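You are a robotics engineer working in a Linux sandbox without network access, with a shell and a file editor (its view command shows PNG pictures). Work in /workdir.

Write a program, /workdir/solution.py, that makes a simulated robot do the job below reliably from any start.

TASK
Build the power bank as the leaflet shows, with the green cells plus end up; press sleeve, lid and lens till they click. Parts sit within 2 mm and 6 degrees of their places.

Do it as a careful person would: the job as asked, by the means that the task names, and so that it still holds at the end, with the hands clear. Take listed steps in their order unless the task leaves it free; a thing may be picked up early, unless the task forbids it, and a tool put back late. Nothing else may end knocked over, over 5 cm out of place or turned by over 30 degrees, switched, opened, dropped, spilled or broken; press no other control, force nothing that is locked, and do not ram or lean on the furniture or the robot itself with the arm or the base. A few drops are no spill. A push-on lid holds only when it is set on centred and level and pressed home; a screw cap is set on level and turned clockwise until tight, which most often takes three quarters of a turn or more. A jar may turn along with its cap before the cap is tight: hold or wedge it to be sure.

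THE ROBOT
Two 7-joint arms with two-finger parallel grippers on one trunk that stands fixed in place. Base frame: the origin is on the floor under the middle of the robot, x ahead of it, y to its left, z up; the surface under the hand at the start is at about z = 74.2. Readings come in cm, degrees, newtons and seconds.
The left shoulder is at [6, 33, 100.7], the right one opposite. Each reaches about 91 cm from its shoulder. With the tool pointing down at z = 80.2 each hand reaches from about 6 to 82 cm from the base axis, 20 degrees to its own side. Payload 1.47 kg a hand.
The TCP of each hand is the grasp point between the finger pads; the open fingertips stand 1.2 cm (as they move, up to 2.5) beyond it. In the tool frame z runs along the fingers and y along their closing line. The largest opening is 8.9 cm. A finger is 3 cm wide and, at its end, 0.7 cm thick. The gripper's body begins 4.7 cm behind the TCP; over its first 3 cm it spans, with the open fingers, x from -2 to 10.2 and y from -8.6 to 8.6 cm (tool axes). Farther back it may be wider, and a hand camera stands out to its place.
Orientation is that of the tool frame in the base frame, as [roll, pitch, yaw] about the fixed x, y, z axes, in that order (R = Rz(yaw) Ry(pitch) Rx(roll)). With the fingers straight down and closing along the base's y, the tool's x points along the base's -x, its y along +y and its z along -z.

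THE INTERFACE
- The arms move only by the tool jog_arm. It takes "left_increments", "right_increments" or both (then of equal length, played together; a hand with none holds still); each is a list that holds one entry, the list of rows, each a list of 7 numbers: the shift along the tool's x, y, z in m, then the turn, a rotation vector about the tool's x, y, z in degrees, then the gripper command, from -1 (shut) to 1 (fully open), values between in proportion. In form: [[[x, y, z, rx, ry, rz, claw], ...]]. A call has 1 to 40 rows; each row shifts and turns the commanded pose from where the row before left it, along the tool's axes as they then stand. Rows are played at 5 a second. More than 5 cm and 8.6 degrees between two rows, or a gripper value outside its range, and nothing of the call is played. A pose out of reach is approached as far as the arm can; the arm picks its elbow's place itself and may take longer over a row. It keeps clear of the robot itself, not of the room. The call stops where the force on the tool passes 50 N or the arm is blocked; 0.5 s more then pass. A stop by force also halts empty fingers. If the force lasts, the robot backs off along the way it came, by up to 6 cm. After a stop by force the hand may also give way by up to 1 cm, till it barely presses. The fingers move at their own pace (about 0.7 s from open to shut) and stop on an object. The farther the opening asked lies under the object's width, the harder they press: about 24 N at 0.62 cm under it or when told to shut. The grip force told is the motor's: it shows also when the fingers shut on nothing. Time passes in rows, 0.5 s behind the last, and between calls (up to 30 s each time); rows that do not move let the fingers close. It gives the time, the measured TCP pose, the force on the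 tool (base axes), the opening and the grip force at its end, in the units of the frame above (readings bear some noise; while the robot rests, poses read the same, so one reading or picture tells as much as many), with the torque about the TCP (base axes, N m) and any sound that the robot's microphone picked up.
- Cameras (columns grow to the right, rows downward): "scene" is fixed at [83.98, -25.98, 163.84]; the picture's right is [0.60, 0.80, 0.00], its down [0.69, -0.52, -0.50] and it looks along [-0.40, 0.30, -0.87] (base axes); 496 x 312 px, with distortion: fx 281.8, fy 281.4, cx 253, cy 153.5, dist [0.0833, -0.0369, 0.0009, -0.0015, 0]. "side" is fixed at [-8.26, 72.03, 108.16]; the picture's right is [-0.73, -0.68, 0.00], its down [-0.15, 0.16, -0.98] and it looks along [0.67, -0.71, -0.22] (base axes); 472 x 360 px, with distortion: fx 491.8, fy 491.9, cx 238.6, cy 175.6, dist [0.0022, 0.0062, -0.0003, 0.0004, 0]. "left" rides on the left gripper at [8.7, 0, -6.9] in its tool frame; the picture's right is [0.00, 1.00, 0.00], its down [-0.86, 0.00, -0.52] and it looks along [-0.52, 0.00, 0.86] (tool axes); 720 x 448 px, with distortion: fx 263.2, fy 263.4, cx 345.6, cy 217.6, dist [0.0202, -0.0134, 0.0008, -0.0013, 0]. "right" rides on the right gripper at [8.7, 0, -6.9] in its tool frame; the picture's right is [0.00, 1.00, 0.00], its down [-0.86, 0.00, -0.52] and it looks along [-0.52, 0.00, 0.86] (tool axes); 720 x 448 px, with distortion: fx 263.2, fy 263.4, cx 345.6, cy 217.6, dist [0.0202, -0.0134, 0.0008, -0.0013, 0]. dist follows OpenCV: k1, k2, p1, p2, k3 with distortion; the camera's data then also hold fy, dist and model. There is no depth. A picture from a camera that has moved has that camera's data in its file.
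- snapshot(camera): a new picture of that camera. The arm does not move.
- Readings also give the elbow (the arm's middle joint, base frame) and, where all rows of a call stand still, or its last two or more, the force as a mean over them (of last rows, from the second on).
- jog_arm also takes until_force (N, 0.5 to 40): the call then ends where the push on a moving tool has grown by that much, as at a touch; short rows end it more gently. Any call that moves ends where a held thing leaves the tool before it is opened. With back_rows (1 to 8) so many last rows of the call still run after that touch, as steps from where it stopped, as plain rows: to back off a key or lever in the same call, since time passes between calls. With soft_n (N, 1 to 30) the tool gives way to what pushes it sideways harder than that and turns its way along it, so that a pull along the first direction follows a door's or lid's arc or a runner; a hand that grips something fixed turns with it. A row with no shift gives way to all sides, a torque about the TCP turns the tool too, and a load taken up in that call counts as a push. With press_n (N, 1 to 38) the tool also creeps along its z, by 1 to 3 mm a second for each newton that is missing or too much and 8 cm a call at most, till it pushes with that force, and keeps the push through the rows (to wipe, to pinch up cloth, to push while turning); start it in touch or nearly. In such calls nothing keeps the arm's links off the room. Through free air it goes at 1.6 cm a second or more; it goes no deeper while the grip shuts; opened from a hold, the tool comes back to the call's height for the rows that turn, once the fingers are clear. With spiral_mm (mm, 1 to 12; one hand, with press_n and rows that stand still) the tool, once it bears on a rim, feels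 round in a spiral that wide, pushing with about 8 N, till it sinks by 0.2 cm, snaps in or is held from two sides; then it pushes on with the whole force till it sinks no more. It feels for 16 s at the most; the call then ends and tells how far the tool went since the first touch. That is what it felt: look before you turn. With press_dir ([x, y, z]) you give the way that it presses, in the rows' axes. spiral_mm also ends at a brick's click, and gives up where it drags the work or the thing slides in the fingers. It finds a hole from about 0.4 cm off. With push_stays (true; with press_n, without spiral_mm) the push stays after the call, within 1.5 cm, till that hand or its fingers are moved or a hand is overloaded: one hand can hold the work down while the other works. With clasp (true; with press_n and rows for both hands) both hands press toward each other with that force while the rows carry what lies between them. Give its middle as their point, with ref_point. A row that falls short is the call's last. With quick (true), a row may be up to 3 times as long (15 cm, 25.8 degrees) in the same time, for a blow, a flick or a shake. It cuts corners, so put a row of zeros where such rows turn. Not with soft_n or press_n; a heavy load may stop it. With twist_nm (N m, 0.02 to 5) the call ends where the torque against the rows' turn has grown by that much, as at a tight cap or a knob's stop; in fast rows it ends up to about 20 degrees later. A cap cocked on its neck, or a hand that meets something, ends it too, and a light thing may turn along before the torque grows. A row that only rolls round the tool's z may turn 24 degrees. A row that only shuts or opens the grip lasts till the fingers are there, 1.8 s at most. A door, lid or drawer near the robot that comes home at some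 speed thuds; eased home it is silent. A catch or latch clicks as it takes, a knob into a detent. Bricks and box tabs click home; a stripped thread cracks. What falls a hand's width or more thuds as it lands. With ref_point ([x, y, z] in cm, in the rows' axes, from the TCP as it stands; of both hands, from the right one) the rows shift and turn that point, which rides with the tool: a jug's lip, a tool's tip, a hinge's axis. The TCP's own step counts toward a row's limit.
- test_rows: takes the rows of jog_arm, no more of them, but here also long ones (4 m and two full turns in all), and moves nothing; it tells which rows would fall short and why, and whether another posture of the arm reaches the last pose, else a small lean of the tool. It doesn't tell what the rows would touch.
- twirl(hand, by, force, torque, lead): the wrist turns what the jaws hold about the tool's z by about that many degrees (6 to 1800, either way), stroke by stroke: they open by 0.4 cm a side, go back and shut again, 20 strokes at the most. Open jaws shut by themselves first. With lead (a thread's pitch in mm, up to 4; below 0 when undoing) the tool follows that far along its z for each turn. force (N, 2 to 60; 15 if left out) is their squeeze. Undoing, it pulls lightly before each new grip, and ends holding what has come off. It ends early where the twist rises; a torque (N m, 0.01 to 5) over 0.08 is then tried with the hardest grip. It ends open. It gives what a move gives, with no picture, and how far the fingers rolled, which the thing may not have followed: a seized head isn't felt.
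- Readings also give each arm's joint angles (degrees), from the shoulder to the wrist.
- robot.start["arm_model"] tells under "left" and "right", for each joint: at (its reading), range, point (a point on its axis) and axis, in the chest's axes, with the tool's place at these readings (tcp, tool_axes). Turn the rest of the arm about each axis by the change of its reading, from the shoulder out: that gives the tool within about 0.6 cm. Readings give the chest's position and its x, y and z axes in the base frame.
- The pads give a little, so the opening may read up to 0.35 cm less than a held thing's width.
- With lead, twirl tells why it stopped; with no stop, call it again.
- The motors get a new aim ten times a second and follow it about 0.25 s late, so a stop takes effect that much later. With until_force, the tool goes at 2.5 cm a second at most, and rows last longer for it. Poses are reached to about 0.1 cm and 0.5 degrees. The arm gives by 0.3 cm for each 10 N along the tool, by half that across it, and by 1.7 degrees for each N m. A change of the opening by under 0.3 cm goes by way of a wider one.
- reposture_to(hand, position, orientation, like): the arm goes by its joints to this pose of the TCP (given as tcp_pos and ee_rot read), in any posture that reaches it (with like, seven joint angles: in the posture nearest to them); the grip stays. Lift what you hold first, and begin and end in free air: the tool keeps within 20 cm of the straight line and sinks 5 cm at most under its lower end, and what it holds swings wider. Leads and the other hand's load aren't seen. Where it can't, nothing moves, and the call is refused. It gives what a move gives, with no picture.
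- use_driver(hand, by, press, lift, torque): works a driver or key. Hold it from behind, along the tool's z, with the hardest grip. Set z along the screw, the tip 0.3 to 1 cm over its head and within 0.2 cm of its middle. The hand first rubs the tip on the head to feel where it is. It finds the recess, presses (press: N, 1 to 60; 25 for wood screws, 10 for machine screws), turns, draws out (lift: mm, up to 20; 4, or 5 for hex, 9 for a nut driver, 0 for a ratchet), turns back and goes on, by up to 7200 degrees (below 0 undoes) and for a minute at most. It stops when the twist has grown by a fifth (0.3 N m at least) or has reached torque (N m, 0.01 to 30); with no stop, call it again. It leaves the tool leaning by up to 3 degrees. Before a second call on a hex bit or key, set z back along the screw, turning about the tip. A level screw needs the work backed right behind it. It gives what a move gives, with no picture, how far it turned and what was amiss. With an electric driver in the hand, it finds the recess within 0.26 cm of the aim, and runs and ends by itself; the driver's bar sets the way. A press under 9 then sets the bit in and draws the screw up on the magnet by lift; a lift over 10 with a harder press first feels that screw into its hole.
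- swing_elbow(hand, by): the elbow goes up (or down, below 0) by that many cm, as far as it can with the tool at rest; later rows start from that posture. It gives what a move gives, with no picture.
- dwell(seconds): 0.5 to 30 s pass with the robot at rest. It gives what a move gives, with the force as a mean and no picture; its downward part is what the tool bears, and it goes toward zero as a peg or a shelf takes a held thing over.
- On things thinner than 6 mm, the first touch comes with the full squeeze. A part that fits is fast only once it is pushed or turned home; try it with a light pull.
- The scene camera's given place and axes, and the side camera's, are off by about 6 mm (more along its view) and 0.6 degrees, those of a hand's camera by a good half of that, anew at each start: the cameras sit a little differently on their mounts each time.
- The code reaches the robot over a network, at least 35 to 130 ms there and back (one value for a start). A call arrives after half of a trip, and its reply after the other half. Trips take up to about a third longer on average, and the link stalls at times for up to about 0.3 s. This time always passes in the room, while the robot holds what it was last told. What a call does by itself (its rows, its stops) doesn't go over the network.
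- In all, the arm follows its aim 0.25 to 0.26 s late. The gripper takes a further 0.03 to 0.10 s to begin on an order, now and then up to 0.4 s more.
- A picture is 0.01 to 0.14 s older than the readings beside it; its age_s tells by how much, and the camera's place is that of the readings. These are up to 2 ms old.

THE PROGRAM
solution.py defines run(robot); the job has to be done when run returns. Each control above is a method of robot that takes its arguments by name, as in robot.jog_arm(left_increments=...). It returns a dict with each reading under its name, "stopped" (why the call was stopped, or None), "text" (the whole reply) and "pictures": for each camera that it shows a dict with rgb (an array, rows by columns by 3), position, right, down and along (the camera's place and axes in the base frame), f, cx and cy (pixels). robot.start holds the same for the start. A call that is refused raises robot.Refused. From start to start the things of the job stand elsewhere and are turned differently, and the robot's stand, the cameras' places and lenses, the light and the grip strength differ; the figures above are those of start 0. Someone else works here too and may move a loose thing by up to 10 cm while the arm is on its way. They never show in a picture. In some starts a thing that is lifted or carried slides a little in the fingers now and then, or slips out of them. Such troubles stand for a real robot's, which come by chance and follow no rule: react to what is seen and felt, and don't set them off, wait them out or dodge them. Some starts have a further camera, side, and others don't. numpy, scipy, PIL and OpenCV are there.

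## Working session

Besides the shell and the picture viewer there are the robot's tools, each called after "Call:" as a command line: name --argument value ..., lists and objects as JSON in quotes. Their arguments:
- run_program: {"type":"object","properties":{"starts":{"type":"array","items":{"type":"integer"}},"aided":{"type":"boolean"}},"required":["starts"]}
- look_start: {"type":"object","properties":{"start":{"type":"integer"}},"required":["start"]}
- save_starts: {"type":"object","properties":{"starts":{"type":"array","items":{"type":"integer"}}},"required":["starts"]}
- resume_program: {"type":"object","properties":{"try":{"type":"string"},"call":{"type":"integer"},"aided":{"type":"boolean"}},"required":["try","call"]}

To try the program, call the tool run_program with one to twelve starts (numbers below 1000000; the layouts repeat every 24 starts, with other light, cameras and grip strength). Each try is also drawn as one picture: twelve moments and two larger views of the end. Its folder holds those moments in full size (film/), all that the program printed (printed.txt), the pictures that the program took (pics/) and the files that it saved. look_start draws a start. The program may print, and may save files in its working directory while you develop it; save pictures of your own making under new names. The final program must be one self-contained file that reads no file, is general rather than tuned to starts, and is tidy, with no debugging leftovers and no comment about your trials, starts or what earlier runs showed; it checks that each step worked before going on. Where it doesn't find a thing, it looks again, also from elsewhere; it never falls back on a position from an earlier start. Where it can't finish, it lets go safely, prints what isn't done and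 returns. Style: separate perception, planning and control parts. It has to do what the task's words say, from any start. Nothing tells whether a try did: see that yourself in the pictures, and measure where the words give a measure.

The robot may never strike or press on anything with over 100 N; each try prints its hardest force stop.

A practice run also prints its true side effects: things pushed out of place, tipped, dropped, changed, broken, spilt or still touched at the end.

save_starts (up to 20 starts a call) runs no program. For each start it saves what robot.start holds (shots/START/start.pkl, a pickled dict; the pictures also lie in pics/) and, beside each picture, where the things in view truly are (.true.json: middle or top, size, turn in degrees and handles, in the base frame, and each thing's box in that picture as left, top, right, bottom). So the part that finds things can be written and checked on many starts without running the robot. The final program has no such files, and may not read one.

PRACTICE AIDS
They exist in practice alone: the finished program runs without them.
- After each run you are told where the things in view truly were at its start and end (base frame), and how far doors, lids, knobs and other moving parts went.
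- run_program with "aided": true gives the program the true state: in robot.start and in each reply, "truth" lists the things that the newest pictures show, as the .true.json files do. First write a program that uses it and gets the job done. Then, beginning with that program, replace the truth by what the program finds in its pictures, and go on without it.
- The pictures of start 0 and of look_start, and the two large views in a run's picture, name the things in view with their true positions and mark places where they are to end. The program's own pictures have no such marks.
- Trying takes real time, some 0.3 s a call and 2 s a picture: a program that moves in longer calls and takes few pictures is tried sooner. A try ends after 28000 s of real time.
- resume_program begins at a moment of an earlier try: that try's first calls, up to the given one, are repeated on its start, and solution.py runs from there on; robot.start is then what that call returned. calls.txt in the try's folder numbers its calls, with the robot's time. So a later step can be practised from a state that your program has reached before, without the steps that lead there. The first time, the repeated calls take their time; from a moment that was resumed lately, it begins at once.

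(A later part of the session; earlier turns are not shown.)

```bash
cd /workdir && cat src/h_plan.py src/i_control.py
```

```text
# ======================================================================================
# Planning
# ======================================================================================

SIDES = {"right": -1, "left": 1}
PARKS = {"right": pointing_down(34, -33, 104, -40), "left": pointing_down(38, 40, 104, 30)}
SWEEP = [(38, -4, -20, 15), (46, -2, -130, -15), (58, -4, -230, -20), (64, -6, -310, 0),
         (46, -18, -270, -15), (52, -22, -200, -15), (62, -20, -140, 0), (64, -26, -20, 0),
         (50, -26, -80, -10), (37, -21, -25, 0)]
SURVEY = [("right", pointing_down(x, y, 96, yaw, pitch)) for x, y, yaw, pitch in SWEEP] + \
    [("left", pointing_down(x, 7 - y, 96, -yaw, pitch)) for x, y, yaw, pitch in SWEEP]
GRIP_LEVELS = {FOOT: 1.9, CELL: 5.2, CAP: 0.15, BOARD: 0.9, SLEEVE: 4.8, LID: 0.35, LENS: 0.7}
PITCHES = (0, 12, -12, 25, -25, 35, -35, 45, -45, 55, -55)
BUILDING_SITE = np.array([50.0, 0.0])
FACING_ROBOT = -90


class Kinematics:
    """One arm's joints, solved for postures in which the elbow does not stand out sideways."""

    def __init__(self, model, chest):
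        self.rest = np.array(model["at"], float)
        self.limits = np.array(model["range"], float) + [4, -4]
        self.limits[3, 0] = 32
        self.points = place(chest, model["point"])
        self.axes = unit(model["axis"]) @ chest[:3, :3].T
        self.tool = chest @ shift(*model["tcp"])
        self.tool[:3, :3] = chest[:3, :3] @ Rotation.from_matrix(
            np.transpose(model["tool_axes"])).as_matrix()

    def forward(self, joints):
        """The tool's pose, and a point and the direction of each joint's axis."""
        turns = Rotation.from_rotvec(self.axes * np.radians(joints - self.rest)[:, None])
        rotation, offset, points, axes = np.eye(3), np.zeros(3), [], []
        for point, axis, turned in zip(self.points, self.axes, turns.as_matrix()):
            points.append(rotation @ point + offset)
            axes.append(rotation @ axis)
            offset = offset + rotation @ (point - turned @ point)
            rotation = rotation @ turned
        moved = shift(*offset)
        moved[:3, :3] = rotation
        return moved @ self.tool, np.array(points), np.array(axes)

    def solve(self, goal):
        """Joint angles for a tool pose, or None where the arm does not reach it."""
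        wrist = goal[:3, 3] - 22 * goal[:3, 2] - self.points[0]
        if np.linalg.norm(wrist) > 76:
            return None
        bearing = np.degrees(np.arctan2(wrist[1], wrist[0]))
        joints = np.array([bearing * self.axes[0, 2], 20, 0, 100, 0, 70, 0.0])
        seen = self.forward(joints)[0][:3, :3].T @ goal[:3, :3]
        roll = np.degrees(np.arctan2(seen[1, 0] - seen[0, 1], seen[0, 0] + seen[1, 1]))
        joints[6] = roll * (self.axes[6] @ self.tool[:3, 2])
        for round_ in range(40):
            tool, points, axes = self.forward(joints)
            error = np.r_[(goal[:3, 3] - tool[:3, 3]) / 30,
                          Rotation.from_matrix(goal[:3, :3] @ tool[:3, :3].T).as_rotvec()]
            if round_ > 8 and np.linalg.norm(error) < 1e-3:
                joints[6] = wrap(joints[6])
                within = (joints > self.limits[:, 0]) & (joints < self.limits[:, 1])
                return joints if within.all() else None
            jacobian = np.r_[np.cross(axes, tool[:3, 3] - points).T / 30, axes.T]
            undo = jacobian.T @ np.linalg.inv(jacobian @ jacobian.T + 1e-4 * np.eye(6))
            back = ramp(joints[1], 5, -25)
            calm = -np.radians(joints) * [back, 0, 1 - back, 0, 0.15, 0, 0] * (round_ < 12)
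            change = undo @ (error - jacobian @ calm) + calm
            joints += np.degrees(change) * min(1, 0.5 / max(np.abs(change).max(), 1e-9))
        return None


@functools.lru_cache(maxsize=200)
def finger_points(*openings):
    return np.vstack([piece for opening in openings for piece in finger_pieces(opening)])


class Room:
    """The heights of all that stands on the table, and how far a hand keeps clear of it."""

    CELL, CORNERS = 0.125, np.array([(22, -70), (104, 62)])
    MARGINS = (0.125, 0.25, 0.375, 0.5, 0.75, 1.0, 1.5)
    BODY = np.vstack([PALM, HAND_BACK])

    def __init__(self, scene, without=()):
        xs, ys = (np.arange(low, high, self.CELL) for low, high in self.CORNERS.T)
        heights = np.zeros((len(xs), len(ys)), np.float32)
        np.maximum.at(heights, self.index(scene.clutter), scene.clutter[:, 2])
        heights = cv2.dilate(heights, np.ones((3, 3), np.uint8))
        for thing in scene.things:
            if thing not in without:
                skin = place(thing.pose, thing.shape.skin)
                np.maximum.at(heights, self.index(skin), skin[:, 2])
        self.cruise = np.clip(heights.max(), GROUND + 7.8, GROUND + 11) + 3
        behind, along = (np.add.outer(xs * row[0], ys * row[1] + row[3], dtype=np.float32)
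                         for row in inverse(scene.leaflet)[:2])
        slope = np.clip(behind * np.tan(np.radians(LEAFLET_LEAN)) + 1, 0, LEAFLET_HEIGHT)
        leaflet = (behind > 0) & (np.abs(along) < LEAFLET_WIDTH / 2 + 1)
        heights = np.maximum(heights, np.float32(leaflet * (GROUND + slope)))
        self.wall = scene.mat[0, 1] - 22
        heights[:, ys > WORKSPACE[1, 1]] = WORKSPACE[1, 2]
        heights[:, ys < self.wall] = 2 * GROUND
        self.layers = np.stack([
            cv2.dilate(heights, cv2.getStructuringElement(
                cv2.MORPH_ELLIPSE, (2 * round(margin / self.CELL) + 1,) * 2)) + margin / 2
            for margin in self.MARGINS], -1)
        self.space = cv2.distanceTransform(np.uint8(heights == 0), cv2.DIST_L2, 5) * self.CELL

    def index(self, points):
        inside = np.clip(points[..., :2], self.CORNERS[0], self.CORNERS[1] - self.CELL)
        return tuple(np.moveaxis(np.rint((inside - self.CORNERS[0]) / self.CELL).astype(int), -1, 0))

    def clearance(self, points):
        return (0, *self.MARGINS)[(self.layers[self.index(points)] <= points[:, 2:]).all(0).sum()]

    def crowding(self, tool, fingers):
        """A cost for the hand's nearness to things, on its way down to a pose; infinite at touch."""
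        fingers, body = place(tool, fingers), place(tool, self.BODY)
        if tool[2, 2] > -0.4 or fingers[:, 2].min() < GROUND - 0.1 or body[:, 2].min() < GROUND + 1.2:
            return np.inf
        gap = min(self.clearance(fingers), self.clearance(body) - 0.5, 1)
        return 10 * (1 - gap) ** 3 if gap > 0 else np.inf

    def raised(self, tool, points):
        """The tool pose lifted till the hand, and these points in its frame, pass over all things."""
        lowest = place(tool, np.vstack([points, self.BODY]))[:, 2].min()
        return shift(z=max(self.cruise - lowest, 0)) @ tool


@dataclass(frozen=True, eq=False)
class Grasp:
    """A way to hold a part: the tool's pose in the part's frame, and the fingers' openings.

    Only a `square` grasp, straight from the part's top, is fit for building it in.
    """
    tool: np.ndarray
    width: float
    opening: float
    square: bool
    cost: float

    @property
    def fingers(self):
        return finger_points(round(self.width, 1), round(self.opening, 1))

    def squared(self, in_hand):
        """A part's pose in the tool frame once the pads have closed on it."""
        return motion(step_of(in_hand @ self.tool) * [1, 0, 1, 0, 1, 0]) @ inverse(self.tool)

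    def load(self, shape):
        """The fingers and the part between them, as points in the tool frame."""
        return np.vstack([self.fingers, place(inverse(self.tool), shape.cloud[::5])])


def grasps(thing):
    """The ways in which a part can be held as it lies, regardless of what is around it."""
    shape, face = thing.shape, thing.shape.face_up(thing.pose)
    spins = range(0, 360, 15 if shape.round else 90)
    sides = [(np.eye(4), spins, PITCHES if face[2] > 0.9 else (0,))]
    if shape.round and abs(face[2]) < 0.9:
        along = np.eye(4)
        along[:3, :3] = np.transpose([Z, np.cross(face, Z), face])
        sides.append((along, (0, 180), PITCHES))
    elif face[2] < 0.9:
        sides.append((upon(face), spins, PITCHES))
    for side, spins, pitches in sides:
        for spin in spins:
            yield from grasps_across(shape, side @ turn(Z, spin), pitches)


def grasps_across(shape, frame, pitches):
    """Grasps from the top of a frame that close along its y."""
    points = place(inverse(frame), shape.cloud if shape.round else shape.skin)
    bottom, top = points[:, 2].min(), points[:, 2].max()
    upright = frame[2, 2] > 0.9
    level = GRIP_LEVELS[shape] if upright else max(bottom + 0.3, top - 3.2)
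    gripped = points[points[:, 2] > level + 0.2, :2]
    (x, y), width = (gripped.max(0) + gripped.min(0)) / 2, np.ptp(gripped[:, 1])
    if shape.round:
        y, width = 0, 2 * shape.half[0]
    openings = [1.6] if width < 1 else [min(width + 1.2 + 0.04 * width, WIDE), width + 0.7]
    offsets = (1.5, 0, -1.5) if shape is CELL and frame[2, 0] > 0.9 else \
        (-1.5, 0, 1.5) if shape is CELL and frame[2, 0] < -0.9 else (0,)
    wide = width > 2 * shape.half.min() + 0.3
    for pitch, (tight, opening), (rank, offset) in itertools.product(
            pitches, enumerate(openings), enumerate(offsets)):
        corner = max(level - 1, 0.15) if upright and pitch else level
        tool = frame @ pointing_down(x + offset - 0.6 * np.sign(pitch), y, corner, 0, pitch) @ \
            shift(-PAD * np.sign(pitch), 0, -fingertip(width))
        if width + 0.6 < opening <= WIDE:
            yield Grasp(tool, width, opening, bool(upright and not pitch),
                        2 * tight + 2 * wide + rank / 2 + abs(pitch) / 15)


@dataclass
class Move:
    """Which arm takes which part, how, and to which pose: into the bank, if it has a step."""
    cost: float
    side: str
    thing: Thing
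    grasp: Grasp
    goal: np.ndarray
    step: Step = None


class Planner:
    """Chooses grasps, places and ways. It shuns tool poses at which something went wrong."""

    def __init__(self, scene, arms):
        self.scene, self.arms, self.shunned, self.rooms = scene, arms, [], {}

    def room(self, *without):
        """The room as it is without some things; the latest few are kept."""
        key = (self.scene.clutter.tobytes(),
               *(thing.pose.round(1).tobytes() for thing in self.scene.things if thing not in without))
        room = self.rooms.pop(key, None) or Room(self.scene, without)
        self.rooms = dict([*self.rooms.items(), (key, room)][-4:])
        return room

    def strain(self, side, room, *tools):
        """A cost for the postures that some tool poses ask of an arm; infinite out of its reach."""
        cost = 0.0
        for tool in tools:
            joints = self.arms[side].solve(tool)
            if joints is None or SIDES[side] * tool[1, 3] < -18:
                return np.inf
            _, points, axes = self.arms[side].forward(joints)
            if points[3, 1] - 13.5 * abs(axes[3, 1]) < room.wall + 1:
                return np.inf
            spare = np.minimum(joints - self.arms[side].limits[:, 0],
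                               self.arms[side].limits[:, 1] - joints)
            cost = max(cost, 3 * ramp(spare.min(), 15, 0) + 0.15 * max(-SIDES[side] * tool[1, 3], 0))
        return cost + 15 * sum(side == other and apart(tools[0], pose) < 3
                               and angle_between(tools[0], pose) < 20 for other, pose in self.shunned)

    def picks(self, thing, room, wanted):
        """Cost, arm and grasp of the wanted ways to take a part; the most promising come first."""
        options = []
        for grasp in wanted:
            tool = thing.pose @ grasp.tool
            options.append((grasp.cost + room.crowding(tool, grasp.fingers) + 2 * (1 + tool[2, 2]),
                            grasp, tool))
        for cost, grasp, tool in sorted(options, key=lambda option: option[0]):
            for side in SIDES if cost < np.inf else ():
                strain = self.strain(side, room, tool, room.raised(tool, grasp.load(thing.shape)))
                if strain < np.inf:
                    yield cost + strain, side, grasp

    def effort(self, side, shape, grasp, goal, room):
        """The cost of bringing a held part down to a pose."""
        tool = goal @ grasp.tool
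        cost = room.crowding(tool, grasp.fingers)
        if cost < np.inf:
            cost += self.strain(side, room, tool, room.raised(tool, grasp.load(shape)))
        return cost

    def direct(self, thing, step):
        """The best move that takes a part straight to its seat, if there is one."""
        around = self.room(thing)
        over = self.room(thing, *self.scene.built.values())
        seat, moves = self.scene.seat(step) @ shift(z=step.drop), []
        square = [grasp for grasp in grasps(thing) if grasp.square]
        for cost, side, grasp in itertools.islice(self.picks(thing, around, square), 14):
            spins = [0, 180] if step.shape is CAP else [0]
            if step.shape.round:
                spins = FACING_ROBOT - yaw_of(grasp.tool) + np.array([0, 25, -25, 50, -50, 90, -90])
            for rank, spin in enumerate(spins):
                goal = seat @ turn(Z, spin)
                effort = self.effort(side, step.shape, grasp, goal, over)
                moves.append(Move(cost + effort + 0.3 * rank, side, thing, grasp, goal, step))
                if effort < 0.5:
                    break
            if cheapest(moves, 0.8):
                break
        return cheapest(moves)

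    def sites(self, room, near, space):
        """Free places on the mat near a point, the best first; so much space round them is ample."""
        points = grid(*(np.arange(low + 5, high - 4) for low, high in self.scene.mat.T))
        reach = np.hypot(points[..., 0] - 6, np.abs(points[..., 1] - near[1]) + 33 - abs(near[1]))
        free = room.space[room.index(points)]
        worth = np.minimum(free, space) - 0.15 * np.linalg.norm(points - near, axis=-1) - \
            0.5 * np.maximum(reach - 65, 0)
        peaks = (worth == ndimage.maximum_filter(worth, 5)) & (free > space / 2)
        return points[peaks][np.argsort(-worth[peaks])[:6]]

    def placings(self, side, shape, grasp, rest, room, near, yaws):
        """Cost and pose of ways to set a held part down in a rest, at the first site that has any."""
        for site in self.sites(room, near, shape.half[0] + 6):
            goals = [standing(*site, 0, yaw) @ rest for yaw in yaws]
            costs = [self.effort(side, shape, grasp, goal, room) + 0.01 * abs(yaw - yaws[0])
                     for goal, yaw in zip(goals, yaws)]
            for k in np.argsort(costs):
                if costs[k] < 6 and room.clearance(place(goals[k], shape.cloud)) > 1:
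                    yield costs[k], goals[k]

    def aside(self, thing, attitude, then=lambda moved: True, near=None, yaws=range(-180, 180, 30)):
        """A move that sets a part down on the mat in an attitude, fit for what comes then."""
        shape, room, rest = thing.shape, self.room(thing), thing.shape.resting(attitude)
        lying = thing if tilt_of(thing.pose) < 135 else Thing(shape, rest)
        picks = self.picks(thing, room, [grasp for grasp in grasps(lying)
                                         if (rest @ grasp.tool)[2, 2] < -0.5])
        picks = sorted(itertools.islice(picks, 24),
                       key=lambda pick: pick[0] + 8 * (rest @ pick[2].tool)[2, 2])
        for cost, side, grasp in picks[:8]:
            where = BUILDING_SITE + [0, 12 * SIDES[side]] if near is None else near
            placings = self.placings(side, shape, grasp, rest, room, where, list(yaws))
            for effort, goal in itertools.islice(placings, 4 if attitude is UPRIGHT else 12):
                before, thing.pose = thing.pose, goal
                good, thing.pose = then(thing), before
                if good:
                    return Move(cost + effort, side, thing, grasp, goal)
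        return None

    def towards(self, thing, step, depth):
        """The first of the moves that build a part in, setting it down so many times between.

        One move turns a part by a right angle at most, so an overturned one is laid on its side.
        """
        if depth == 0:
            return self.direct(thing, step)
        if depth == 1 or tilt_of(thing.pose) < 30:
            attitudes = [UPRIGHT]
        elif tilt_of(thing.pose) < 135:
            attitudes = [inverse(upon(thing.shape.face_up(thing.pose)))]
        else:
            attitudes = [ON_END @ turn(Z, spin) for spin in (90, 270, 0, 180)]
        moves = (self.aside(thing, attitude, lambda moved: self.towards(moved, step, depth - 1))
                 for attitude in attitudes)
        return next(filter(None, moves), None)

    def advance(self, step):
        """The next move on the way to a step, or None if there is none."""
        things = [thing for thing in self.scene.loose if thing.shape is step.shape]
        free = sorted((thing for thing in things if not self.scene.lying_on(thing)),
                      key=lambda thing: apart(thing.pose, self.scene.foot.pose))
        for depth in range(3):
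            move = None
            for thing in free:
                move = cheapest([move], 1.5) or cheapest([move, self.towards(thing, step, depth)])
            if move and move.cost > 9 and depth == 0:
                move = cheapest([move, self.aside(move.thing, UPRIGHT, lambda moved: (
                    cheapest([self.direct(moved, step)], move.cost - 6)))])
            if move:
                return move
        hindrances = [(apart(thing.pose, other.pose), other) for thing in things
                      for other in self.scene.loose if other is not thing]
        for distance, other in sorted(hindrances, key=lambda pair: pair[0]):
            move = self.aside(other, UPRIGHT) if distance < 10 else None
            if move:
                return move
        return None

    def to_site(self, foot):
        """A move that stands the foot where both arms can work, facing the robot."""
        yaws = FACING_ROBOT + np.array([0, 15, -15, 30, -30])
        return self.aside(foot, UPRIGHT, near=BUILDING_SITE, yaws=yaws) or self.aside(foot, UPRIGHT)

    def refuge(self, side, thing, grasp, pose):
        """Where a hand can get rid of a part that it holds at some pose."""
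        room, lying = self.room(thing), inverse(upon(thing.shape.face_up(pose)))
        for attitude in (UPRIGHT, lying):
            rest = thing.shape.resting(attitude)
            yaws = yaw_of(pose @ inverse(rest)) + np.arange(0, 360, 30)
            for _, goal in self.placings(side, thing.shape, grasp, rest, room,
                                         BUILDING_SITE + [0, 12 * SIDES[side]], yaws):
                return goal
        return thing.pose

    def pressing(self, step, opening, sides=SIDES):
        """The arm and the tool pose with which open fingertips bear on a part in its seat."""
        top, room = self.scene.seat(step) @ shift(z=step.shape.height), self.room()
        tools = [top @ pointing_down(0, 0, fingertip(opening), spin) for spin in (90, -90, 0, 180)]
        options = [(self.strain(side, room, tool, shift(z=4) @ tool), side, tool)
                   for tool in tools[2 * (not step.shape.round):] for side in sides]
        return min(options, key=lambda option: option[0])[1:]

    def overlook(self, side, room, tool, points):
        """A tool pose high over another, drawn back so that the camera sees past a held part."""
        for back in (6.5, 4.5, 2.5):
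            pose = room.raised(tool @ shift(-back), points)
            if room.crowding(pose, points) < 1 and self.arms[side].solve(pose) is not None:
                return pose
        return room.raised(tool, points)

    def viewpoints(self, point, yaws, sides=SIDES):
        """Arms and tool poses for close looks at a point, one for each yaw that can be had."""
        room, fingers = self.room(), finger_points(WIDE)
        for yaw in yaws:
            options = []
            for side, pitch, stray in itertools.product(sides, (10, -10, 30), (0, 25, -25)):
                tool = shift(*point) @ pointing_down(0, 0, 0, yaw + stray, pitch) @ shift(2, 0, -13)
                tool = room.raised(tool, fingers)
                options.append((abs(pitch - 10) / 20 + abs(stray) / 15 + room.crowding(tool, fingers)
                                + 0.1 * max(-SIDES[side] * point[1], 0), side, tool))
            for cost, side, tool in sorted(options, key=lambda option: option[0]):
                if cost < 8 and self.strain(side, room, tool) < 5:
                    yield side, tool
                    break

    def route(self, side, start, goal, room, points):
        """The postures by which an arm gets to a tool pose; none if that is out of its reach.

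        The arm goes by its joints; where the straight way passes too near something, it is
        lifted from the shoulder halfway.
        """
        arm, end = self.arms[side], self.arms[side].solve(goal)
        if end is None or room is None:
            return [end] * (end is not None)
        points, ways = np.vstack([points, Room.BODY])[::3], []
        for lift in (0, 7, 14, 21):
            middle = (start + end) / 2 - lift * np.eye(7)[1]
            path = np.r_[np.linspace(start, middle, 9), np.linspace(middle, end, 9)[1:]]
            tools = np.array([arm.forward(joints)[0] for joints in path])
            gap = min(room.clearance(place(tool, points) - Z / 2) for tool in tools[2:-2])
            sags = tools[:, 2, 3].min() < tools[[0, -1], 2, 3].min() - 3
            ways.append((gap, not sags, -lift, [middle, end][lift == 0:]))
            if gap > 1 and not sags:
                break
        return max(ways, key=lambda way: way[:3])[3]


def cheapest(moves, limit=np.inf):
    return min((move for move in moves if move and move.cost < limit),
               key=lambda move: move.cost, default=None)


# ======================================================================================
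# Control
# ======================================================================================


class Trouble(Exception):
    """Something is not as it should be; the table needs a new look."""


class Refusal(Trouble):
    """The robot has refused a call, and nothing has moved."""


@dataclass
class Load:
    """The part in a hand, its pose in the tool frame, and the width that the grip read."""
    thing: Thing
    grasp: Grasp
    pose: np.ndarray
    width: float

    @property
    def points(self):
        return np.vstack([self.grasp.fingers, place(self.pose, self.thing.shape.cloud[::5])])


class Ear:
    """Counts the catches that have clicked home, less those that have popped open again."""

    def __init__(self):
        self.catches = 0

    def listen(self, reply):
        heard = str(reply.get("heard"))
        self.catches += heard.count("snap") + heard.count("click") - heard.count("pop")


class Arm:
    """One arm with its hand and camera. Each call renews its readings and checks its load."""

    def __init__(self, robot, side, ear):
        self.robot, self.side, self.ear = robot, side, ear
        self.claw, self.load = 1.0, None
        self.mount, self.gain = np.zeros(6), None
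        self.read(robot.start)

    def read(self, reply):
        position, angles, joints, self.opening, force = (
            reply[f"{self.side}_{name}"]
            for name in ("tcp_pos", "ee_rot", "joint angles", "gripper_width", "force"))
        self.pose = shift(*position)
        self.pose[:3, :3] = Rotation.from_euler("xyz", angles, degrees=True).as_matrix()
        self.joints, self.force = np.array(joints, float), np.array(force, float)

    @property
    def held(self):
        """Where the part in the hand is."""
        return self.pose @ self.load.pose

    def call(self, control, **arguments):
        """Works one of the robot's controls. Returns whether that was stopped."""
        try:
            reply = getattr(self.robot, control)(**arguments)
        except self.robot.Refused as refusal:
            raise Refusal(f"{control} was refused ({refusal})") from refusal
        self.read(reply)
        self.ear.listen(reply)
        if self.load and self.opening < self.load.width - 0.35:
            lost, self.load = self.load.thing, None
            raise Trouble(f"the {lost.shape.name} has left the fingers")
        return bool(reply["stopped"])

    def jog(self, steps, **options):
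        rows = [[*map(float, step[:3] / 100), *map(float, step[3:]), self.claw] for step in steps]
        return any(self.call("jog_arm", **{self.side + "_increments": [rows[k:k + 40]]}, **options)
                   for k in range(0, len(rows), 40))

    def glide(self, goal, stride=3.0, **options):
        """Goes straight to a tool pose in rows of a given length. Returns whether it was stopped."""
        whole = step_of(inverse(self.pose) @ goal)
        count = int(max(np.linalg.norm(whole[:3]) / stride, np.linalg.norm(whole[3:]) / 6)) + 1
        poses = motion(np.linspace(0, 1, count + 1)[:, None] * whole)
        return self.jog([step_of(inverse(a) @ b) for a, b in zip(poses, poses[1:])], **options)

    def go(self, goal, stride=3.0):
        """Goes straight to a tool pose where nothing should be in the way."""
        if self.glide(goal, stride) or np.linalg.norm(self.pose[:3, 3] - goal[:3, 3]) > 1:
            raise Trouble("the hand did not get where it was sent")

    def level_with(self, goal):
        """A tool pose, moved to the height at which the hand is."""
        return shift(z=self.pose[2, 3] - goal[2, 3]) @ goal

    def align(self, goal, point, tolerance):
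        """Brings a point of the tool frame over where it lies in a goal pose, keeping the height."""
        for round_ in range(3):
            miss = (place(goal, point) - place(self.pose, point)) * [1, 1, 0]
            askew = round_ == 0 and angle_between(goal, self.pose) > 0.4
            if not askew and np.linalg.norm(miss) < tolerance:
                return
            self.glide(self.level_with(goal) if askew else shift(*miss) @ self.pose, 1.0)

    def sink(self, depth, stride, touch):
        """Goes down by so much, or until the push has grown by `touch`. Returns whether it has."""
        return depth > 0.02 and self.glide(shift(z=-depth) @ self.pose, stride, until_force=touch)

    def feel(self, force):
        """Feels round on a rim till the part in the hand sinks in, and pushes it on."""
        self.jog(np.zeros((3, 6)), press_n=force, spiral_mm=3)

    def press(self, force):
        """Pushes on along the fingers with a force, giving way to the sides."""
        self.jog(np.zeros((10, 6)), press_n=force, soft_n=2)

    def fly(self, goal, joints):
        """Goes by the joints to a tool pose in free air."""
        angles = Rotation.from_matrix(goal[:3, :3]).as_euler("xyz", degrees=True)
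        if self.call("reposture_to", hand=self.side, position=goal[:3, 3].tolist(),
                     orientation=angles.tolist(), like=joints.tolist()):
            raise Trouble("the arm was stopped on its way")

    def open(self, opening):
        self.load, claw = None, float(np.clip(2 * opening / WIDE - 1, -1, 1))
        if claw != self.claw or abs(self.opening - opening) > 0.3:
            self.claw = claw
            self.jog(np.zeros((2, 6)))

    def shut(self):
        self.claw = -1.0
        self.jog(np.zeros((3, 6)))

    def look(self):
        """A picture, taken once the arm has come to rest."""
        self.call("dwell", seconds=0.5)
        reply = self.robot.snapshot(camera=self.side)
        self.ear.listen(reply)
        view = View(self.side, reply["pictures"][self.side], self.pose, self.opening, self.mount)
        if self.gain is not None:
            view.develop(self.gain)
        return view
```

```bash
cd /workdir && cat src/j_task.py; cat dev/rec.py dev/trace.py dev/x_flip.py dev/x_press.py dev/t_plan.py dev/env.py
```

```text
class Builder:
    """Carries out the planner's moves, looking before and after each of them."""

    def __init__(self, robot):
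        chest = shift(*robot.start["chest position"])
        chest[:3, :3] = np.transpose(robot.start["chest axes"])
        self.ear = Ear()
        self.arms = {side: Arm(robot, side, self.ear) for side in SIDES}
        self.scene = Scene()
        self.planner = Planner(self.scene, {side: Kinematics(robot.start["arm_model"][side], chest)
                                            for side in SIDES})

    # Getting about

    def room(self, arm):
        if self.scene.mat is not None:
            return self.planner.room(arm.load and arm.load.thing)
        return None

    def points(self, arm):
        return arm.load.points if arm.load else finger_points(round(arm.opening, 1))

    def rise(self, arm, stride=3.0):
        """Lifts the hand straight up, clear of all things. Part of the way may only ease a push."""
        room = self.room(arm)
        goal = room.raised(arm.pose, self.points(arm)) if room else arm.pose
        for _ in range(3):
            if goal[2, 3] > arm.pose[2, 3] + 0.3:
                arm.glide(goal, stride)

    def travel(self, arm, goal):
        """Takes a hand over the table to a tool pose; the other hand gets out of the way first."""
        for other in self.arms.values():
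            park = PARKS[other.side]
            if other is not arm and np.linalg.norm(other.pose[:3, 3] - park[:3, 3]) > 2:
                self.fly(other, park)
        self.fly(arm, goal)

    def fly(self, arm, goal):
        self.rise(arm)
        route = self.planner.route(arm.side, arm.joints, goal, self.room(arm), self.points(arm))
        if not route:
            raise Trouble("a place is out of the arm's reach")
        for joints in route[:-1]:
            self.hop(arm, joints)
        self.hop(arm, route[-1], goal)

    def hop(self, arm, joints, goal=None, halvings=2):
        """Takes an arm to a posture; a way that the robot refuses is tried in shorter pieces."""
        goal = self.planner.arms[arm.side].forward(joints)[0] if goal is None else goal
        try:
            arm.fly(goal, joints)
        except Refusal:
            if halvings:
                self.hop(arm, (arm.joints + joints) / 2, None, halvings - 1)
                self.hop(arm, joints, goal, halvings - 1)
            else:
                arm.go(goal)

    # Looking

    def tour(self, viewpoints):
        """Pictures from those of the given tool poses that can be reached."""
        views = []
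        for side, tool in sorted(viewpoints, key=lambda viewpoint: SIDES[viewpoint[0]]):
            try:
                self.rise(self.arms[side])
                self.arms[side].open(WIDE)
                self.travel(self.arms[side], tool)
                views.append(self.arms[side].look())
            except Trouble as trouble:
                print(f"Leaving out a view: {trouble}.")
        return views

    def survey(self):
        """Looks the table over, and again from near by at what is missing or in doubt."""
        views = self.tour(SURVEY)
        if self.scene.mat is None:
            gains, mounts = balance(views), calibrate(views)
            for side in gains:
                self.arms[side].gain, self.arms[side].mount = gains[side], mounts[side]
        self.scene.read(views)
        spots = [(thing.middle, yaw_of(thing.pose @ ON_END) + np.array([90, -90, 0, 180]))
                 for thing in self.scene.doubtful]
        if self.scene.missing():
            low, high = self.scene.mat
            spots += [(point, (40, -140)) for point in grid(
                np.linspace(low[0] + 2, high[0], 3), np.linspace(low[1] - 4, high[1] + 8, 5),
                [GROUND]).reshape(-1, 3)]
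        if spots:
            self.scene.read(views + self.tour(
                [viewpoint for spot in spots for viewpoint in self.planner.viewpoints(*spot)]))

    def check_around(self, view, point, apart_from=None):
        gone = self.scene.gone(view, point, apart_from)
        if gone:
            raise Trouble(f"the {gone.shape.name} is no longer where it was")

    def find_again(self, thing, views):
        """Measures a loose part anew in some fresh views. If they disagree, the last one counts."""
        views = self.scene.screened(thing, views)
        seen = remeasure(thing, views)
        last = follow(seen, views[-1:])
        if np.linalg.norm(last.middle - seen.middle) > 0.3 and last.quality > seen.quality + 0.1:
            seen = last
        if seen.quality < 0.45 or refuted(seen, views[-1]):
            raise Trouble(f"the {thing.shape.name} does not show where it should be")
        thing.pose = seen.pose

    def find_in_hand(self, arm, view, carried=True):
        """Measures how the part lies in the fingers. Returns it as a thing."""
        load = arm.load
        load.pose, quality = seen_in_hand(load.thing.shape, load.grasp.squared(load.pose), view, carried)
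        if quality < 0.35:
            raise Trouble(f"the {load.thing.shape.name} does not show in the fingers as it should")
        return Thing(load.thing.shape, arm.held)

    def find_bank(self, step, views):
        """Measures the part that guides a step, and moves the whole bank with it."""
        guide = self.scene.guide(step)
        views = self.scene.screened(guide, views)
        seen = follow(guide, views)
        if seen.quality < 0.4 or refuted(seen, views[-1]):
            raise Trouble("the bank does not show where it should be")
        self.scene.move_bank(seen.pose @ inverse(guide.pose))

    # Handling

    def take(self, arm, move):
        """Comes down on a part, measuring it on the way, grips it and lifts it."""
        thing, grasp, room = move.thing, move.grasp, self.planner.room(move.thing)
        self.rise(arm)
        arm.open(grasp.opening)
        tool, views = thing.pose @ grasp.tool, []
        if tool[2, 2] > -0.9:
            views = self.tour(itertools.islice(self.planner.viewpoints(
                thing.middle, yaw_of(tool) + np.array([180, 90, -90, 0])), 1))
            arm.open(grasp.opening)
        self.travel(arm, room.raised(tool, grasp.fingers))
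        views.append(arm.look())
        self.check_around(views[0], thing.middle)
        self.find_again(thing, views)
        tool = thing.pose @ grasp.tool
        depth = thing.hull[:, 2].max() + 1.0 - place(tool, grasp.fingers)[:, 2].min()
        arm.align(tool, np.zeros(3), 0.15)
        if arm.sink(arm.pose[2, 3] - tool[2, 3] - depth, 0.5, 5):
            raise Trouble(f"something is in the way to the {thing.shape.name}")
        self.find_again(thing, views + [arm.look()])
        tool = thing.pose @ grasp.tool
        arm.align(tool, fingertip(grasp.width) * Z, 0.05)
        arm.sink(arm.pose[2, 3] - tool[2, 3], 0.25, 4)
        if arm.pose[2, 3] > tool[2, 3] + 0.3:
            raise Trouble(f"the fingers did not get down round the {thing.shape.name}")
        arm.shut()
        if abs(arm.opening - grasp.width + 0.1) > 0.3:
            raise Trouble(f"the fingers did not close on the {thing.shape.name} as they should")
        arm.load = Load(thing, grasp, grasp.squared(inverse(arm.pose) @ thing.pose), arm.opening)
        self.find_in_hand(arm, self.scene.screened(thing, [arm.look()])[0], carried=False)
        self.rise(arm, 1.5)

    def let_go(self, arm, pose):
        """Leaves the part, which should then settle at a pose."""
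        load = arm.load
        load.thing.pose, load.thing.views = pose, []
        arm.open(load.grasp.opening)
        self.rise(arm, 1.5)

    def set_down(self, arm, goal):
        """Stands the part in the hand on the mat."""
        load = arm.load
        self.travel(arm, self.room(arm).raised(goal @ inverse(load.pose), load.points))
        view = arm.look()
        self.check_around(view.without([self.find_in_hand(arm, view)]), goal[:3, 3], load.thing)
        self.lower_onto_mat(arm, goal)
        self.find_again(load.thing, [arm.look()])

    def lower_onto_mat(self, arm, goal):
        tool = goal @ inverse(arm.load.pose)
        arm.align(tool, arm.load.pose[:3, 3], 0.15)
        if arm.sink(arm.pose[2, 3] - tool[2, 3] - 0.8, 0.5, 5):
            raise Trouble(f"something is in the way of the {arm.load.thing.shape.name}")
        arm.sink(1.6, 0.1, 2.5)
        self.let_go(arm, slid(Thing(arm.load.thing.shape, goal), arm.held))

    def tool_for(self, arm, step, height):
        """The tool pose that holds the part so high over its seat, turned as little as need be."""
        seat = min(fitting(step.shape, self.scene.seat(step), arm.held),
                   key=lambda pose: angle_between(pose, arm.held))
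        return shift(z=height) @ seat @ inverse(arm.load.pose)

    def height(self, arm, step):
        return arm.held[2, 3] - self.scene.seat(step)[2, 3]

    def aim(self, arm, step, tool):
        """Measures the bank and the part in the hand from two places, ending close over the bank."""
        self.travel(arm, self.planner.overlook(arm.side, self.room(arm), tool, arm.load.points))
        view = arm.look()
        views = [view.behind([self.find_in_hand(arm, view)])]
        self.find_bank(step, views)
        top = max(thing.hull[:, 2].max() for thing in self.scene.built.values())
        tool = self.tool_for(arm, step, top + 0.9 - self.scene.seat(step)[2, 3])
        arm.go(arm.level_with(tool))
        arm.go(tool, 1.5)
        view = arm.look()
        self.find_bank(step, views + [view.behind([self.find_in_hand(arm, view)])])

    def caught(self, step):
        return self.ear.catches >= step.catches

    def arrived(self, arm, step):
        if step.catches:
            return self.caught(step)
        return self.height(arm, step) < step.drop + (0.3 if step.drop else 0.14)

    def enter(self, arm, step):
        """Lowers the part into its place, feeling past any rim. Returns whether it got there."""
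        point = arm.load.pose[:3, 3]
        arm.align(self.tool_for(arm, step, 0), point, 0.1)
        if arm.sink(self.height(arm, step) - step.entry - 0.25, 0.3, 3):
            return False
        arm.align(self.tool_for(arm, step, 0), point, 0.04)
        arm.sink(self.height(arm, step) - (step.drop or -0.4), 0.1 if step.entry < 3 else 0.15, 3)
        if not self.arrived(arm, step) and step.entry < 1:
            self.find_in_hand(arm, arm.look())
        for attempt in range(3):
            if not self.caught(step) and self.height(arm, step) < 0.27:
                arm.sink(self.height(arm, step) + 0.9, 0.08, step.force)
            if step.feel and attempt < 2 and not self.arrived(arm, step):
                arm.feel(step.force)
        if step.drop and self.height(arm, step) < step.drop - 0.3:
            arm.glide(shift(z=step.drop - self.height(arm, step)) @ arm.pose, 0.3)
        return self.arrived(arm, step) or step.catches > 0 and self.height(arm, step) < 0.3

    def build_in(self, arm, move):
        """Takes the part in the hand to its seat, presses it home and checks that it sits there."""
        step, load = move.step, arm.load
        for _ in range(4):
            self.aim(arm, step, move.goal @ inverse(load.pose))
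            if self.enter(arm, step):
                break
            arm.glide(shift(z=2) @ arm.pose, 0.5)
            self.rise(arm, 1.5)
        else:
            raise Trouble(f"the {step.shape.name} does not go into its place")
        self.let_go(arm, self.tool_for(arm, step, 0) @ load.pose)
        self.inspect(arm if self.caught(step) else self.press_home(step), step, load.thing)

    def press_home(self, step):
        """Presses on the part in a step's place till the catches hold. Returns the arm that did."""
        opening = 2 * step.shape.half[1] - 0.8
        side, tool = self.planner.pressing(step, opening)
        arm = self.arms[side]
        self.rise(arm)
        arm.open(opening)
        self.travel(arm, self.room(arm).raised(tool, self.points(arm)))
        self.find_bank(step, [arm.look()])
        tool = self.planner.pressing(step, opening, [side])[1]
        for force in (26, 30, 34):
            arm.align(tool, np.zeros(3), 0.15)
            arm.sink(arm.pose[2, 3] - tool[2, 3] - 0.7, 0.4, 3)
            arm.align(tool, np.zeros(3), 0.08)
            arm.sink(1.2, 0.15, 3)
            arm.press(force)
            down = abs(arm.pose[2, 3] - tool[2, 3]) < 0.15
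            self.rise(arm, 1.5)
            if self.caught(step):
                return arm
        if not down:
            raise Trouble(f"the {step.shape.name} does not click home")
        print(f"The {step.shape.name} is pressed down to its place, but no click was heard.")
        self.ear.catches = step.catches
        return arm

    def inspect(self, arm, step, thing):
        """Looks at a part in its place from two sides, and counts it as built in if it sits well."""
        views = [arm.look()] + self.tour(itertools.islice(self.planner.viewpoints(
            thing.middle, yaw_of(arm.pose) + np.array([-70, 70, 0, -110, 110]), [arm.side]), 1))
        if step.drop:
            self.find_bank(step, [view.behind([thing]) for view in views])
            thing.pose = untwisted(self.scene.seat(step), thing.pose)
        seen = fit(step.shape, thing.pose, self.scene.screened(thing, views))
        pose = slid(thing, untwisted(seen.pose, thing.pose) if step.shape.round else seen.pose)
        if not step.drop and apart(pose, thing.pose) > 0.2:
            self.scene.move_bank(pose @ inverse(thing.pose))
        if seen.quality < 0.4 or not self.scene.sits(step, seen):
            raise Trouble(f"the {step.shape.name} does not sit in its place")
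        thing.pose = pose
        self.scene.add(step, thing)

    def adopt(self, step, thing):
        """Finishes a step whose part was found lying in its place."""
        thing.pose = slid(Thing(step.shape, self.scene.seat(step)), thing.pose)
        if step.catches:
            self.inspect(self.press_home(step), step, thing)
        else:
            self.scene.add(step, thing)

    def carry_out(self, move):
        arm, tool = self.arms[move.side], move.thing.pose @ move.grasp.tool
        try:
            self.take(arm, move)
            tool = move.goal @ move.grasp.tool
            if move.step:
                self.build_in(arm, move)
            else:
                self.set_down(arm, move.goal)
        except Trouble:
            self.planner.shunned.append((move.side, tool))
            raise

    def empty_hands(self):
        """Sets down whatever a hand holds, at a free place, and lifts the hands clear."""
        for arm in self.arms.values():
            if arm.load:
                grasp = replace(arm.load.grasp, tool=inverse(arm.load.pose))
                goal = self.planner.refuge(arm.side, arm.load.thing, grasp, arm.held)
                self.travel(arm, self.room(arm).raised(goal @ inverse(arm.load.pose), arm.load.points))
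                self.lower_onto_mat(arm, goal)
            elif arm.claw == -1:
                arm.open(arm.opening + 0.8)
            self.rise(arm)

    # The job

    def place_foot(self):
        foot = next(thing for thing in self.scene.loose if thing.shape is FOOT)
        move = self.planner.to_site(foot)
        if move and (apart(move.goal, foot.pose) > 4 or angle_between(move.goal, foot.pose) > 15):
            self.carry_out(move)
        if tilt_of(foot.pose) > 5:
            raise Trouble("the foot does not stand")
        self.scene.add(STEPS[0], foot)

    def advance(self, step):
        """Does the next thing that a step needs."""
        if not any(thing.shape is step.shape for thing in self.scene.loose):
            raise Trouble(f"the {step.shape.name} is not to be found")
        if step.shape is FOOT:
            self.place_foot()
        elif thing := self.scene.in_place(step):
            self.adopt(step, thing)
        elif move := self.planner.advance(step):
            self.carry_out(move)
        else:
            raise Trouble(f"there is no way to take the {step.shape.name}")

    def work(self):
        """Does the steps that are still open, in their order."""
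        for step in STEPS:
            for _ in range(6):
                if step not in self.scene.built:
                    self.advance(step)
            if step not in self.scene.built:
                raise Trouble(f"the {step.shape.name} was moved about in vain")
        if not self.caught(STEPS[-1]):
            self.press_home(STEPS[-1])

    def withdraw(self):
        """Empties the hands and takes them away from the work."""
        for _ in range(3):
            try:
                self.empty_hands()
                for side, arm in self.arms.items():
                    self.fly(arm, PARKS[side])
                return
            except Trouble as trouble:
                print(f"While withdrawing: {trouble}.")

    def build(self):
        """Works till the bank is built, starting from a new survey after each trouble."""
        fruitless, most = 0, 0
        while fruitless < 5:
            try:
                self.empty_hands()
                self.survey()
                self.work()
                break
            except Trouble as trouble:
                print(f"Looking again, as {trouble}.")
            fruitless = 1 if len(self.scene.built) > most else fruitless + 1
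            most = max(most, len(self.scene.built))
        self.withdraw()
        left = [step.shape.name for step in STEPS if step not in self.scene.built]
        print("Not built in: " + ", ".join(left) + "." if left else "The power bank is built.")


def run(robot):
    Builder(robot).build()

import pickle as _pk
class Recorder:
    def __init__(s, robot):
        s._r=robot; s.Refused=robot.Refused; s.start=robot.start; s._f=open('log.pkl','wb'); s.n=0; s.truth=robot.start.get('truth'); s._put('start',{},robot.start)
    def _put(s,name,k,r):
        if isinstance(r,dict):
            r=dict(r); r['pictures']={c:{**p,'rgb':cv2.imencode('.png',p['rgb'],[cv2.IMWRITE_PNG_COMPRESSION,1])[1]} for c,p in r.get('pictures',{}).items()}
        _pk.dump((name,k,r),s._f); s._f.flush()
    def __getattr__(s,name):
        def call(**k):
            s.n+=1
            try: r=getattr(s._r,name)(**k)
            except s.Refused as e:
                s._put(name,k,str(e)); raise
            if r.get('truth'): s.truth=r['truth']
            s._put(name,k,r); s.last=r; return r
        return call


# ---- dev trace ----
import time as _t, traceback as _tb
np.set_printoptions(precision=2, suppress=True, linewidth=200)
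_log=[None]; _R=[None]; _t0=_t.time()
def T(*a):
    if _log[0] is None: _log[0]=open('trace.txt','w')
    print('#%d'%(_R[0].n if _R[0] else 0),*a,file=_log[0],flush=True)
_KEY={'foot':'foot','green cell':'green cell','cap':'cap','board':'board','sleeve':'sleeve','lid':'lid','lens':'lens','cells':'green cell'}
def _terr(shape,pose):
    tr=_R[0].truth
    if not tr or shape.name not in _KEY or shape is CELL_PACK: return ''
    c=place(pose,shape.middle); C=[t for t in tr if _KEY[shape.name] in t['name']]
    if not C: return 'notruth'
    t=min(C,key=lambda t:np.linalg.norm(c-t['centre'])); ey=wrap(yaw_of(pose)-t['yaw'])
    if shape is CAP: ey=wrap(2*ey)/2
    return 'err%s y%.1f t%.1f/%d'%(c-t['centre'],0 if shape.round else ey,tilt_of(pose),t['tilt'])
def _desc(P): return '(%.1f,%.1f,%.1f y%.0f t%.0f)'%(P[0,3],P[1,3],P[2,3],wrap(yaw_of(P)+180),180-tilt_of(P))
def _wrap(owner,name,after=None,before=None):
    f=getattr(owner,name) if owner else globals()[name]
    def g(*a,**k):
        if before: before(*a,**k)
        r=f(*a,**k)
        if after: after(r,*a,**k)
        return r
    setattr(owner,name,g) if owner else globals().__setitem__(name,g)
_wrap(Builder,'carry_out',before=lambda s,m:T('MOVE',m.thing.shape.name,m.side,_desc(m.thing.pose@m.grasp.tool),'>' if m.step else '~',_desc(m.goal@m.grasp.tool),'c%.1f o%.1f cpu%.0f wall%.0f'%(m.cost,m.grasp.opening,_t.process_time(),_t.time()-_t0)))
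_wrap(Scene,'read',after=lambda r,s,v:T('READ',len(v),'missing',[m.name for m in s.missing()],'built',len(s.built),'doubt',[m.shape.name for m in s.doubtful],' '.join('%s%.2f'%(t.shape.name[-4:],t.quality) for t in s.loose)))
_wrap(None,'remeasure',after=lambda r,t,v:T('  remeasure q%.2f'%r.quality,'d',r.middle-t.middle,_terr(t.shape,r.pose)))
_wrap(None,'seen_in_hand',after=lambda r,s,e,v,c:T('  inhand%s q%.2f'%('' if c else '0',r[1]),'d',r[0][:3,3]-e[:3,3],step_of(r[0]@inverse(e))[3:],_terr(s,v.tool@r[0])))
_inrem=[0]
_wrap(None,'follow',after=lambda r,t,v,*a:T('  follow',t.shape.name,'q%.2f'%r.quality,'d',r.middle-t.middle,'%.1f'%wrap(yaw_of(r.pose)-yaw_of(t.pose)),_terr(t.shape,r.pose)) if not any(f.name in('remeasure','read','find_again') for f in _tb.extract_stack()) else None)
_wrap(Arm,'shut',after=lambda r,s:T('  shut',s.opening))
_wrap(Arm,'align',after=lambda r,s,g,p,t:T('  align miss',(place(g,p)-place(s.pose,p))[:2],'ang %.2f'%angle_between(g,s.pose)) if t<0.1 else None)
_wrap(Arm,'sink',before=lambda s,*a:setattr(s,'_z',s.pose.copy()),after=lambda r,s,d,st,t:T('  sink %.2f went %.2f'%(d,s._z[2,3]-s.pose[2,3]),'lat',(s.pose@(s.load.pose if s.load else np.eye(4))-s._z@(s.load.pose if s.load else np.eye(4)))[:2,3],'F',s.force,'STOP' if r else '','n%d'%s.ear.catches if s.ear.catches else ''))
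_wrap(Arm,'feel',before=lambda s,*a:setattr(s,'_z',s.pose.copy()),after=lambda r,s,f:T('  FEEL went',(s.pose-s._z)[:3,3],'F',s.force,'n%d'%s.ear.catches if s.ear.catches else '',[l[:110] for l in _R[0].last['text'].split('\n') if l.startswith('stopped')]))
_wrap(Planner,'pressing',after=lambda r,s,st,o,*a:None if a else T('PRESS',st.shape.name))
_wrap(Scene,'sits',after=lambda r,s,st,t,*a:None if a else T('  SITS' if r else '  NOTSITS',st.shape.name,'q%.2f'%t.quality,place(inverse(s.seat(st)),t.middle)-st.shape.middle,_terr(t.shape,t.pose)))
_wrap(Builder,'enter',after=lambda r,s,a,st:T('  ENTER',r,'h %.2f'%s.height(a,st)))
_wrap(Trouble,'__init__',before=lambda s,*a:T('TROUBLE',*a))
_wrap(Ear,'listen',after=lambda r,s,rep:rep.get('heard') and T('  HEARD',rep['heard']))
_wrap(Arm,'press',after=lambda r,s,f:T('  pressed',s.force,s.pose[:3,3]))
_run=run
def run(robot):
    _R[0]=robot=Recorder(robot)
    try: _run(robot)
    finally: T('END cpu%.0f wall%.0f mem%d'%(_t.process_time(),_t.time()-_t0,__import__('resource').getrusage(0).ru_maxrss//1024))

def run(robot):
    _R[0] = robot = Recorder(robot)
    b = Builder(robot)
    b.survey()
    b.place_foot()
    cells = [t for t in b.scene.loose if t.shape is CELL]
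    cell = min(cells, key=lambda t: apart(t.pose, shift(55, 10)))
    flip = lambda: setattr(cell, 'pose', cell.pose @ shift(z=CELL.height) @ turn(X, 180))
    others = [t for t in cells if t is not cell]
    def looks():
        for yaw in (30, 120, -60):
            for side, tool in itertools.islice(b.planner.viewpoints(cell.middle, [yaw]), 1):
                arm = b.arms[side]; arm.open(3.1)
                tool = pointing_down(*cell.middle[:2], GROUND + 6.44 + 3.3, yaw)
                b.travel(arm, shift(z=3) @ tool); arm.look(); arm.go(tool); arm.look(); T('LOOKED'); b.rise(arm)
    try:
        for k in range(2):
            flip(); T('FLIP', cell.pose[2, 2])
            for _ in range(4):
                if cell.pose[2, 2] > 0.9: break
                move = b.planner.towards(cell, STEPS[1], 1) or b.planner.towards(cell, STEPS[1], 2)
                if not move: T('NO MOVE'); return
                b.carry_out(move)
            looks()
            if k == 0:
                V = b.tour(SURVEY[:3] + SURVEY[10:17]); T('LEAD', print_lead(cell.pose, V))
    except Trouble as e: print(e)
    b.withdraw()

def from_truth(robot, upto):
    b = Builder(robot)
    V = b.tour(SURVEY[1:4] + SURVEY[11:14])
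    g = balance(V)
    for s in g: b.arms[s].gain = g[s]
    return b
def setup(robot, upto, cal):
    b = Builder(robot)
    g, m = _pk.load(open(cal, 'rb'))
    for s in g: b.arms[s].gain, b.arms[s].mount = g[s], m[s]
    tr = robot.truth
    foot = [t for t in tr if 'foot' in t['name']][0]
    P = standing(*foot['centre'][:2], GROUND, foot['yaw'])
    sc = b.scene
    sc.mat = np.array([[35., -33], [75, 35]]); sc.leaflet = standing(85, 0, BARE_TABLE, 0)
    for st in STEPS[:upto]:
        sc.add(st, Thing(st.shape, P @ shift(*st.seat)))
    return b, P
def run(robot):
    _R[0] = robot = Recorder(robot)
    tr = robot.truth
    lens = [t for t in tr if 'lens' in t['name']]
    n = 11 if lens and lens[0]['centre'][2] > 83 else 10
    b, P = setup(robot, n, '/workdir/runs/022_start19/cal.pkl')
    for k in range(2):
        try:
            b.press_home(STEPS[n])
        except Trouble as e: print(e)
        print([(t['name'], t['centre'], t['tilt']) for t in robot.truth if 'lens' in t['name'] or 'lid' in t['name'] or 'board' in t['name']])
exec(open('dev/env.py').read())
R={**pickle.load(open('dev/scenea.pkl','rb')),**pickle.load(open('dev/sceneb.pkl','rb'))}
BY={s.name:s for s in SH.values()}
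def desc(T): return '(%.0f,%.0f y%.0f t%.0f)'%(T[0,3],T[1,3],wrap(yaw_of(T)+180),180-tilt_of(T))
for s in map(int,sys.argv[2:]):
    with open(rundir(s)+'/log.pkl','rb') as f: st=pickle.load(f)[2]
    chest=shift(*st['chest position']); chest[:3,:3]=np.transpose(st['chest axes'])
    S=Scene(); S.mat,S.clutter,th,S.leaflet=R[s]; th=[Thing(BY[n],p,q) for n,p,q in th]; S.racks,S.loose=th[:1],th[1:]
    P=Planner(S,{h:Kinematics(st['arm_model'][h],chest) for h in SIDES}); t0=time.time(); o=[]; worst=0; vias=0
    J={h:P.arms[h].solve(PARKS[h]) for h in SIDES}
    for step in STEPS:
        for n in range(6):
            t1=time.time()
            m=P.to_site([t for t in S.loose if t.shape is FOOT][0]) if step.shape is FOOT else P.advance(step)
            worst=max(worst,time.time()-t1)
            if m is None: o.append('NONE '+step.shape.name); break
            a,b=m.thing.pose@m.grasp.tool,m.goal@m.grasp.tool
            if m.step is None or m.cost>2.5: o.append('%s %s%s%s%s c%.1f o%.1f'%(m.thing.shape.name[-5:],m.side[0],desc(a),'>' if m.step else '~',desc(b) if not m.step else '',m.cost,m.grasp.opening))
            room=P.room(m.thing)
            for T,pts in ((a,m.grasp.fingers),(b,m.grasp.load(m.thing.shape))):
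                w=P.route(m.side,J[m.side],room.raised(T,pts),room,pts); vias+=len(w)>1; J[m.side]=w[-1]
            m.thing.pose=m.goal@shift(z=-m.step.drop if m.step else 0)
            if m.step or step.shape is FOOT: S.add(step,m.thing); break
        if m is None: break
    print(s,'%.0fs/%.0f v%d'%(time.time()-t0,worst,vias),'; '.join(o),flush=True)
import sys,time,pickle,glob; sys.path.insert(0,'dev')
from logs import *
exec(''.join(open(f).read() for f in sorted(glob.glob("src/[a-z]_*.py"))))
np.set_printoptions(precision=2,suppress=True,linewidth=170)
SH={'cell rack':RACK,'board':BOARD,'foot':FOOT,'sleeve':SLEEVE,'cap':CAP,'lid':LID,'lens':LENS,'green cell':CELL}
def tool_of(r,c):
    T=shift(*r[c+'_tcp_pos']); T[:3,:3]=Rotation.from_euler('xyz',r[c+'_ee_rot'],degrees=True).as_matrix(); return T
def views(s):
    CAL=pickle.load(open('dev/cal.pkl','rb'))
    sh=shots(rundir(s)); V=[View(c,p,tool_of(r,c),r[c+'_gripper_width'],m) for (c,p,r,t),m in zip(sh,CAL[s])]
    g=balance(V[:20])
    for v in V[20:]: v.develop(g[v.side])
    return V,truth(sh)
def crop(v,P,half,n=200):
    d=unit(P-v.eye); a=unit(np.cross(d,Z+1e-3*X)); b=np.cross(d,a); st=np.linspace(-half,half,n); g=grid(st,st)
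    return sample(v.rgb,v.project(P+g[...,1:]*a+g[...,:1]*b),cv2.INTER_CUBIC)
def overlay(v,shape,pose,n=360,half=None):
    c=v.project(place(pose,shape.middle)); r=(half or shape.radius*1.15)*v.focal[0]/max(((place(pose,shape.middle)-v.eye)@v.pose[:3,2]),1)*1.1
    k=n/(2*r); st=(np.arange(n)-n/2)/k; g=grid(st,st)[...,::-1]+c
    im=np.clip(sample(np.float32(v.rgb),g,cv2.INTER_CUBIC)*v.gain*1.15,0,255); im[~v.sees(g)]*=[1,.6,.6]; im=np.ascontiguousarray(np.uint8(im))
    O=Outline(shape,pose,v); pts=O.points; nr,off,w,cl=O.measure(pose,2); px=v.project(place(pose,pts))
    for p,a,o,ww in zip(px,nr,off,w):
        q=(p-c)*k+n/2; cv2.circle(im,(int(round(q[0])),int(round(q[1]))),1,(255,0,255) if ww>0.2 else (0,0,255),-1)
    return np.ascontiguousarray(im[::-1,::-1])
def err(shape,pose,T):
    c=place(pose,shape.middle); key=[k for k in SH if SH[k] is shape][0]
    C=[t for t in T if key in t['name']]
    if not C: return None
    t=min(C,key=lambda t:np.linalg.norm(c-t['centre']))
    return t,c-t['centre'],0 if shape.round else wrap(yaw_of(pose)-t['yaw']),tilt_of(pose)-t['tilt']
def runviews(run,want=None):
    """views by call number, with truth"""
    L=load(run,False); last=L[0][2]; raw={}
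    for i,(n,k,r) in enumerate(L):
        if not isinstance(r,dict): continue
        if n=='snapshot': raw[i]=(k['camera'],r['pictures'][k['camera']],last,r.get('truth'))
        elif 'left_tcp_pos' in r: last=r
    def mk(i,m=(0,)*6):
        c,p,r,t=raw[i]; p=dict(p); p['rgb']=cv2.imdecode(p['rgb'],1); v=View(c,p,tool_of(r,c),r[c+'_gripper_width'],m); v.truth=t; return v
    import os
    if not os.path.exists(run+'/cal.pkl'):
        V=[mk(i) for i in list(raw)[:20]]; pickle.dump((balance(V),calibrate(V)),open(run+'/cal.pkl','wb'))
    g,m=pickle.load(open(run+'/cal.pkl','rb')); out={}
    for i in want or raw:
        out[i]=mk(i,m[raw[i][0]]); out[i].develop(g[raw[i][0]])
    return out
```

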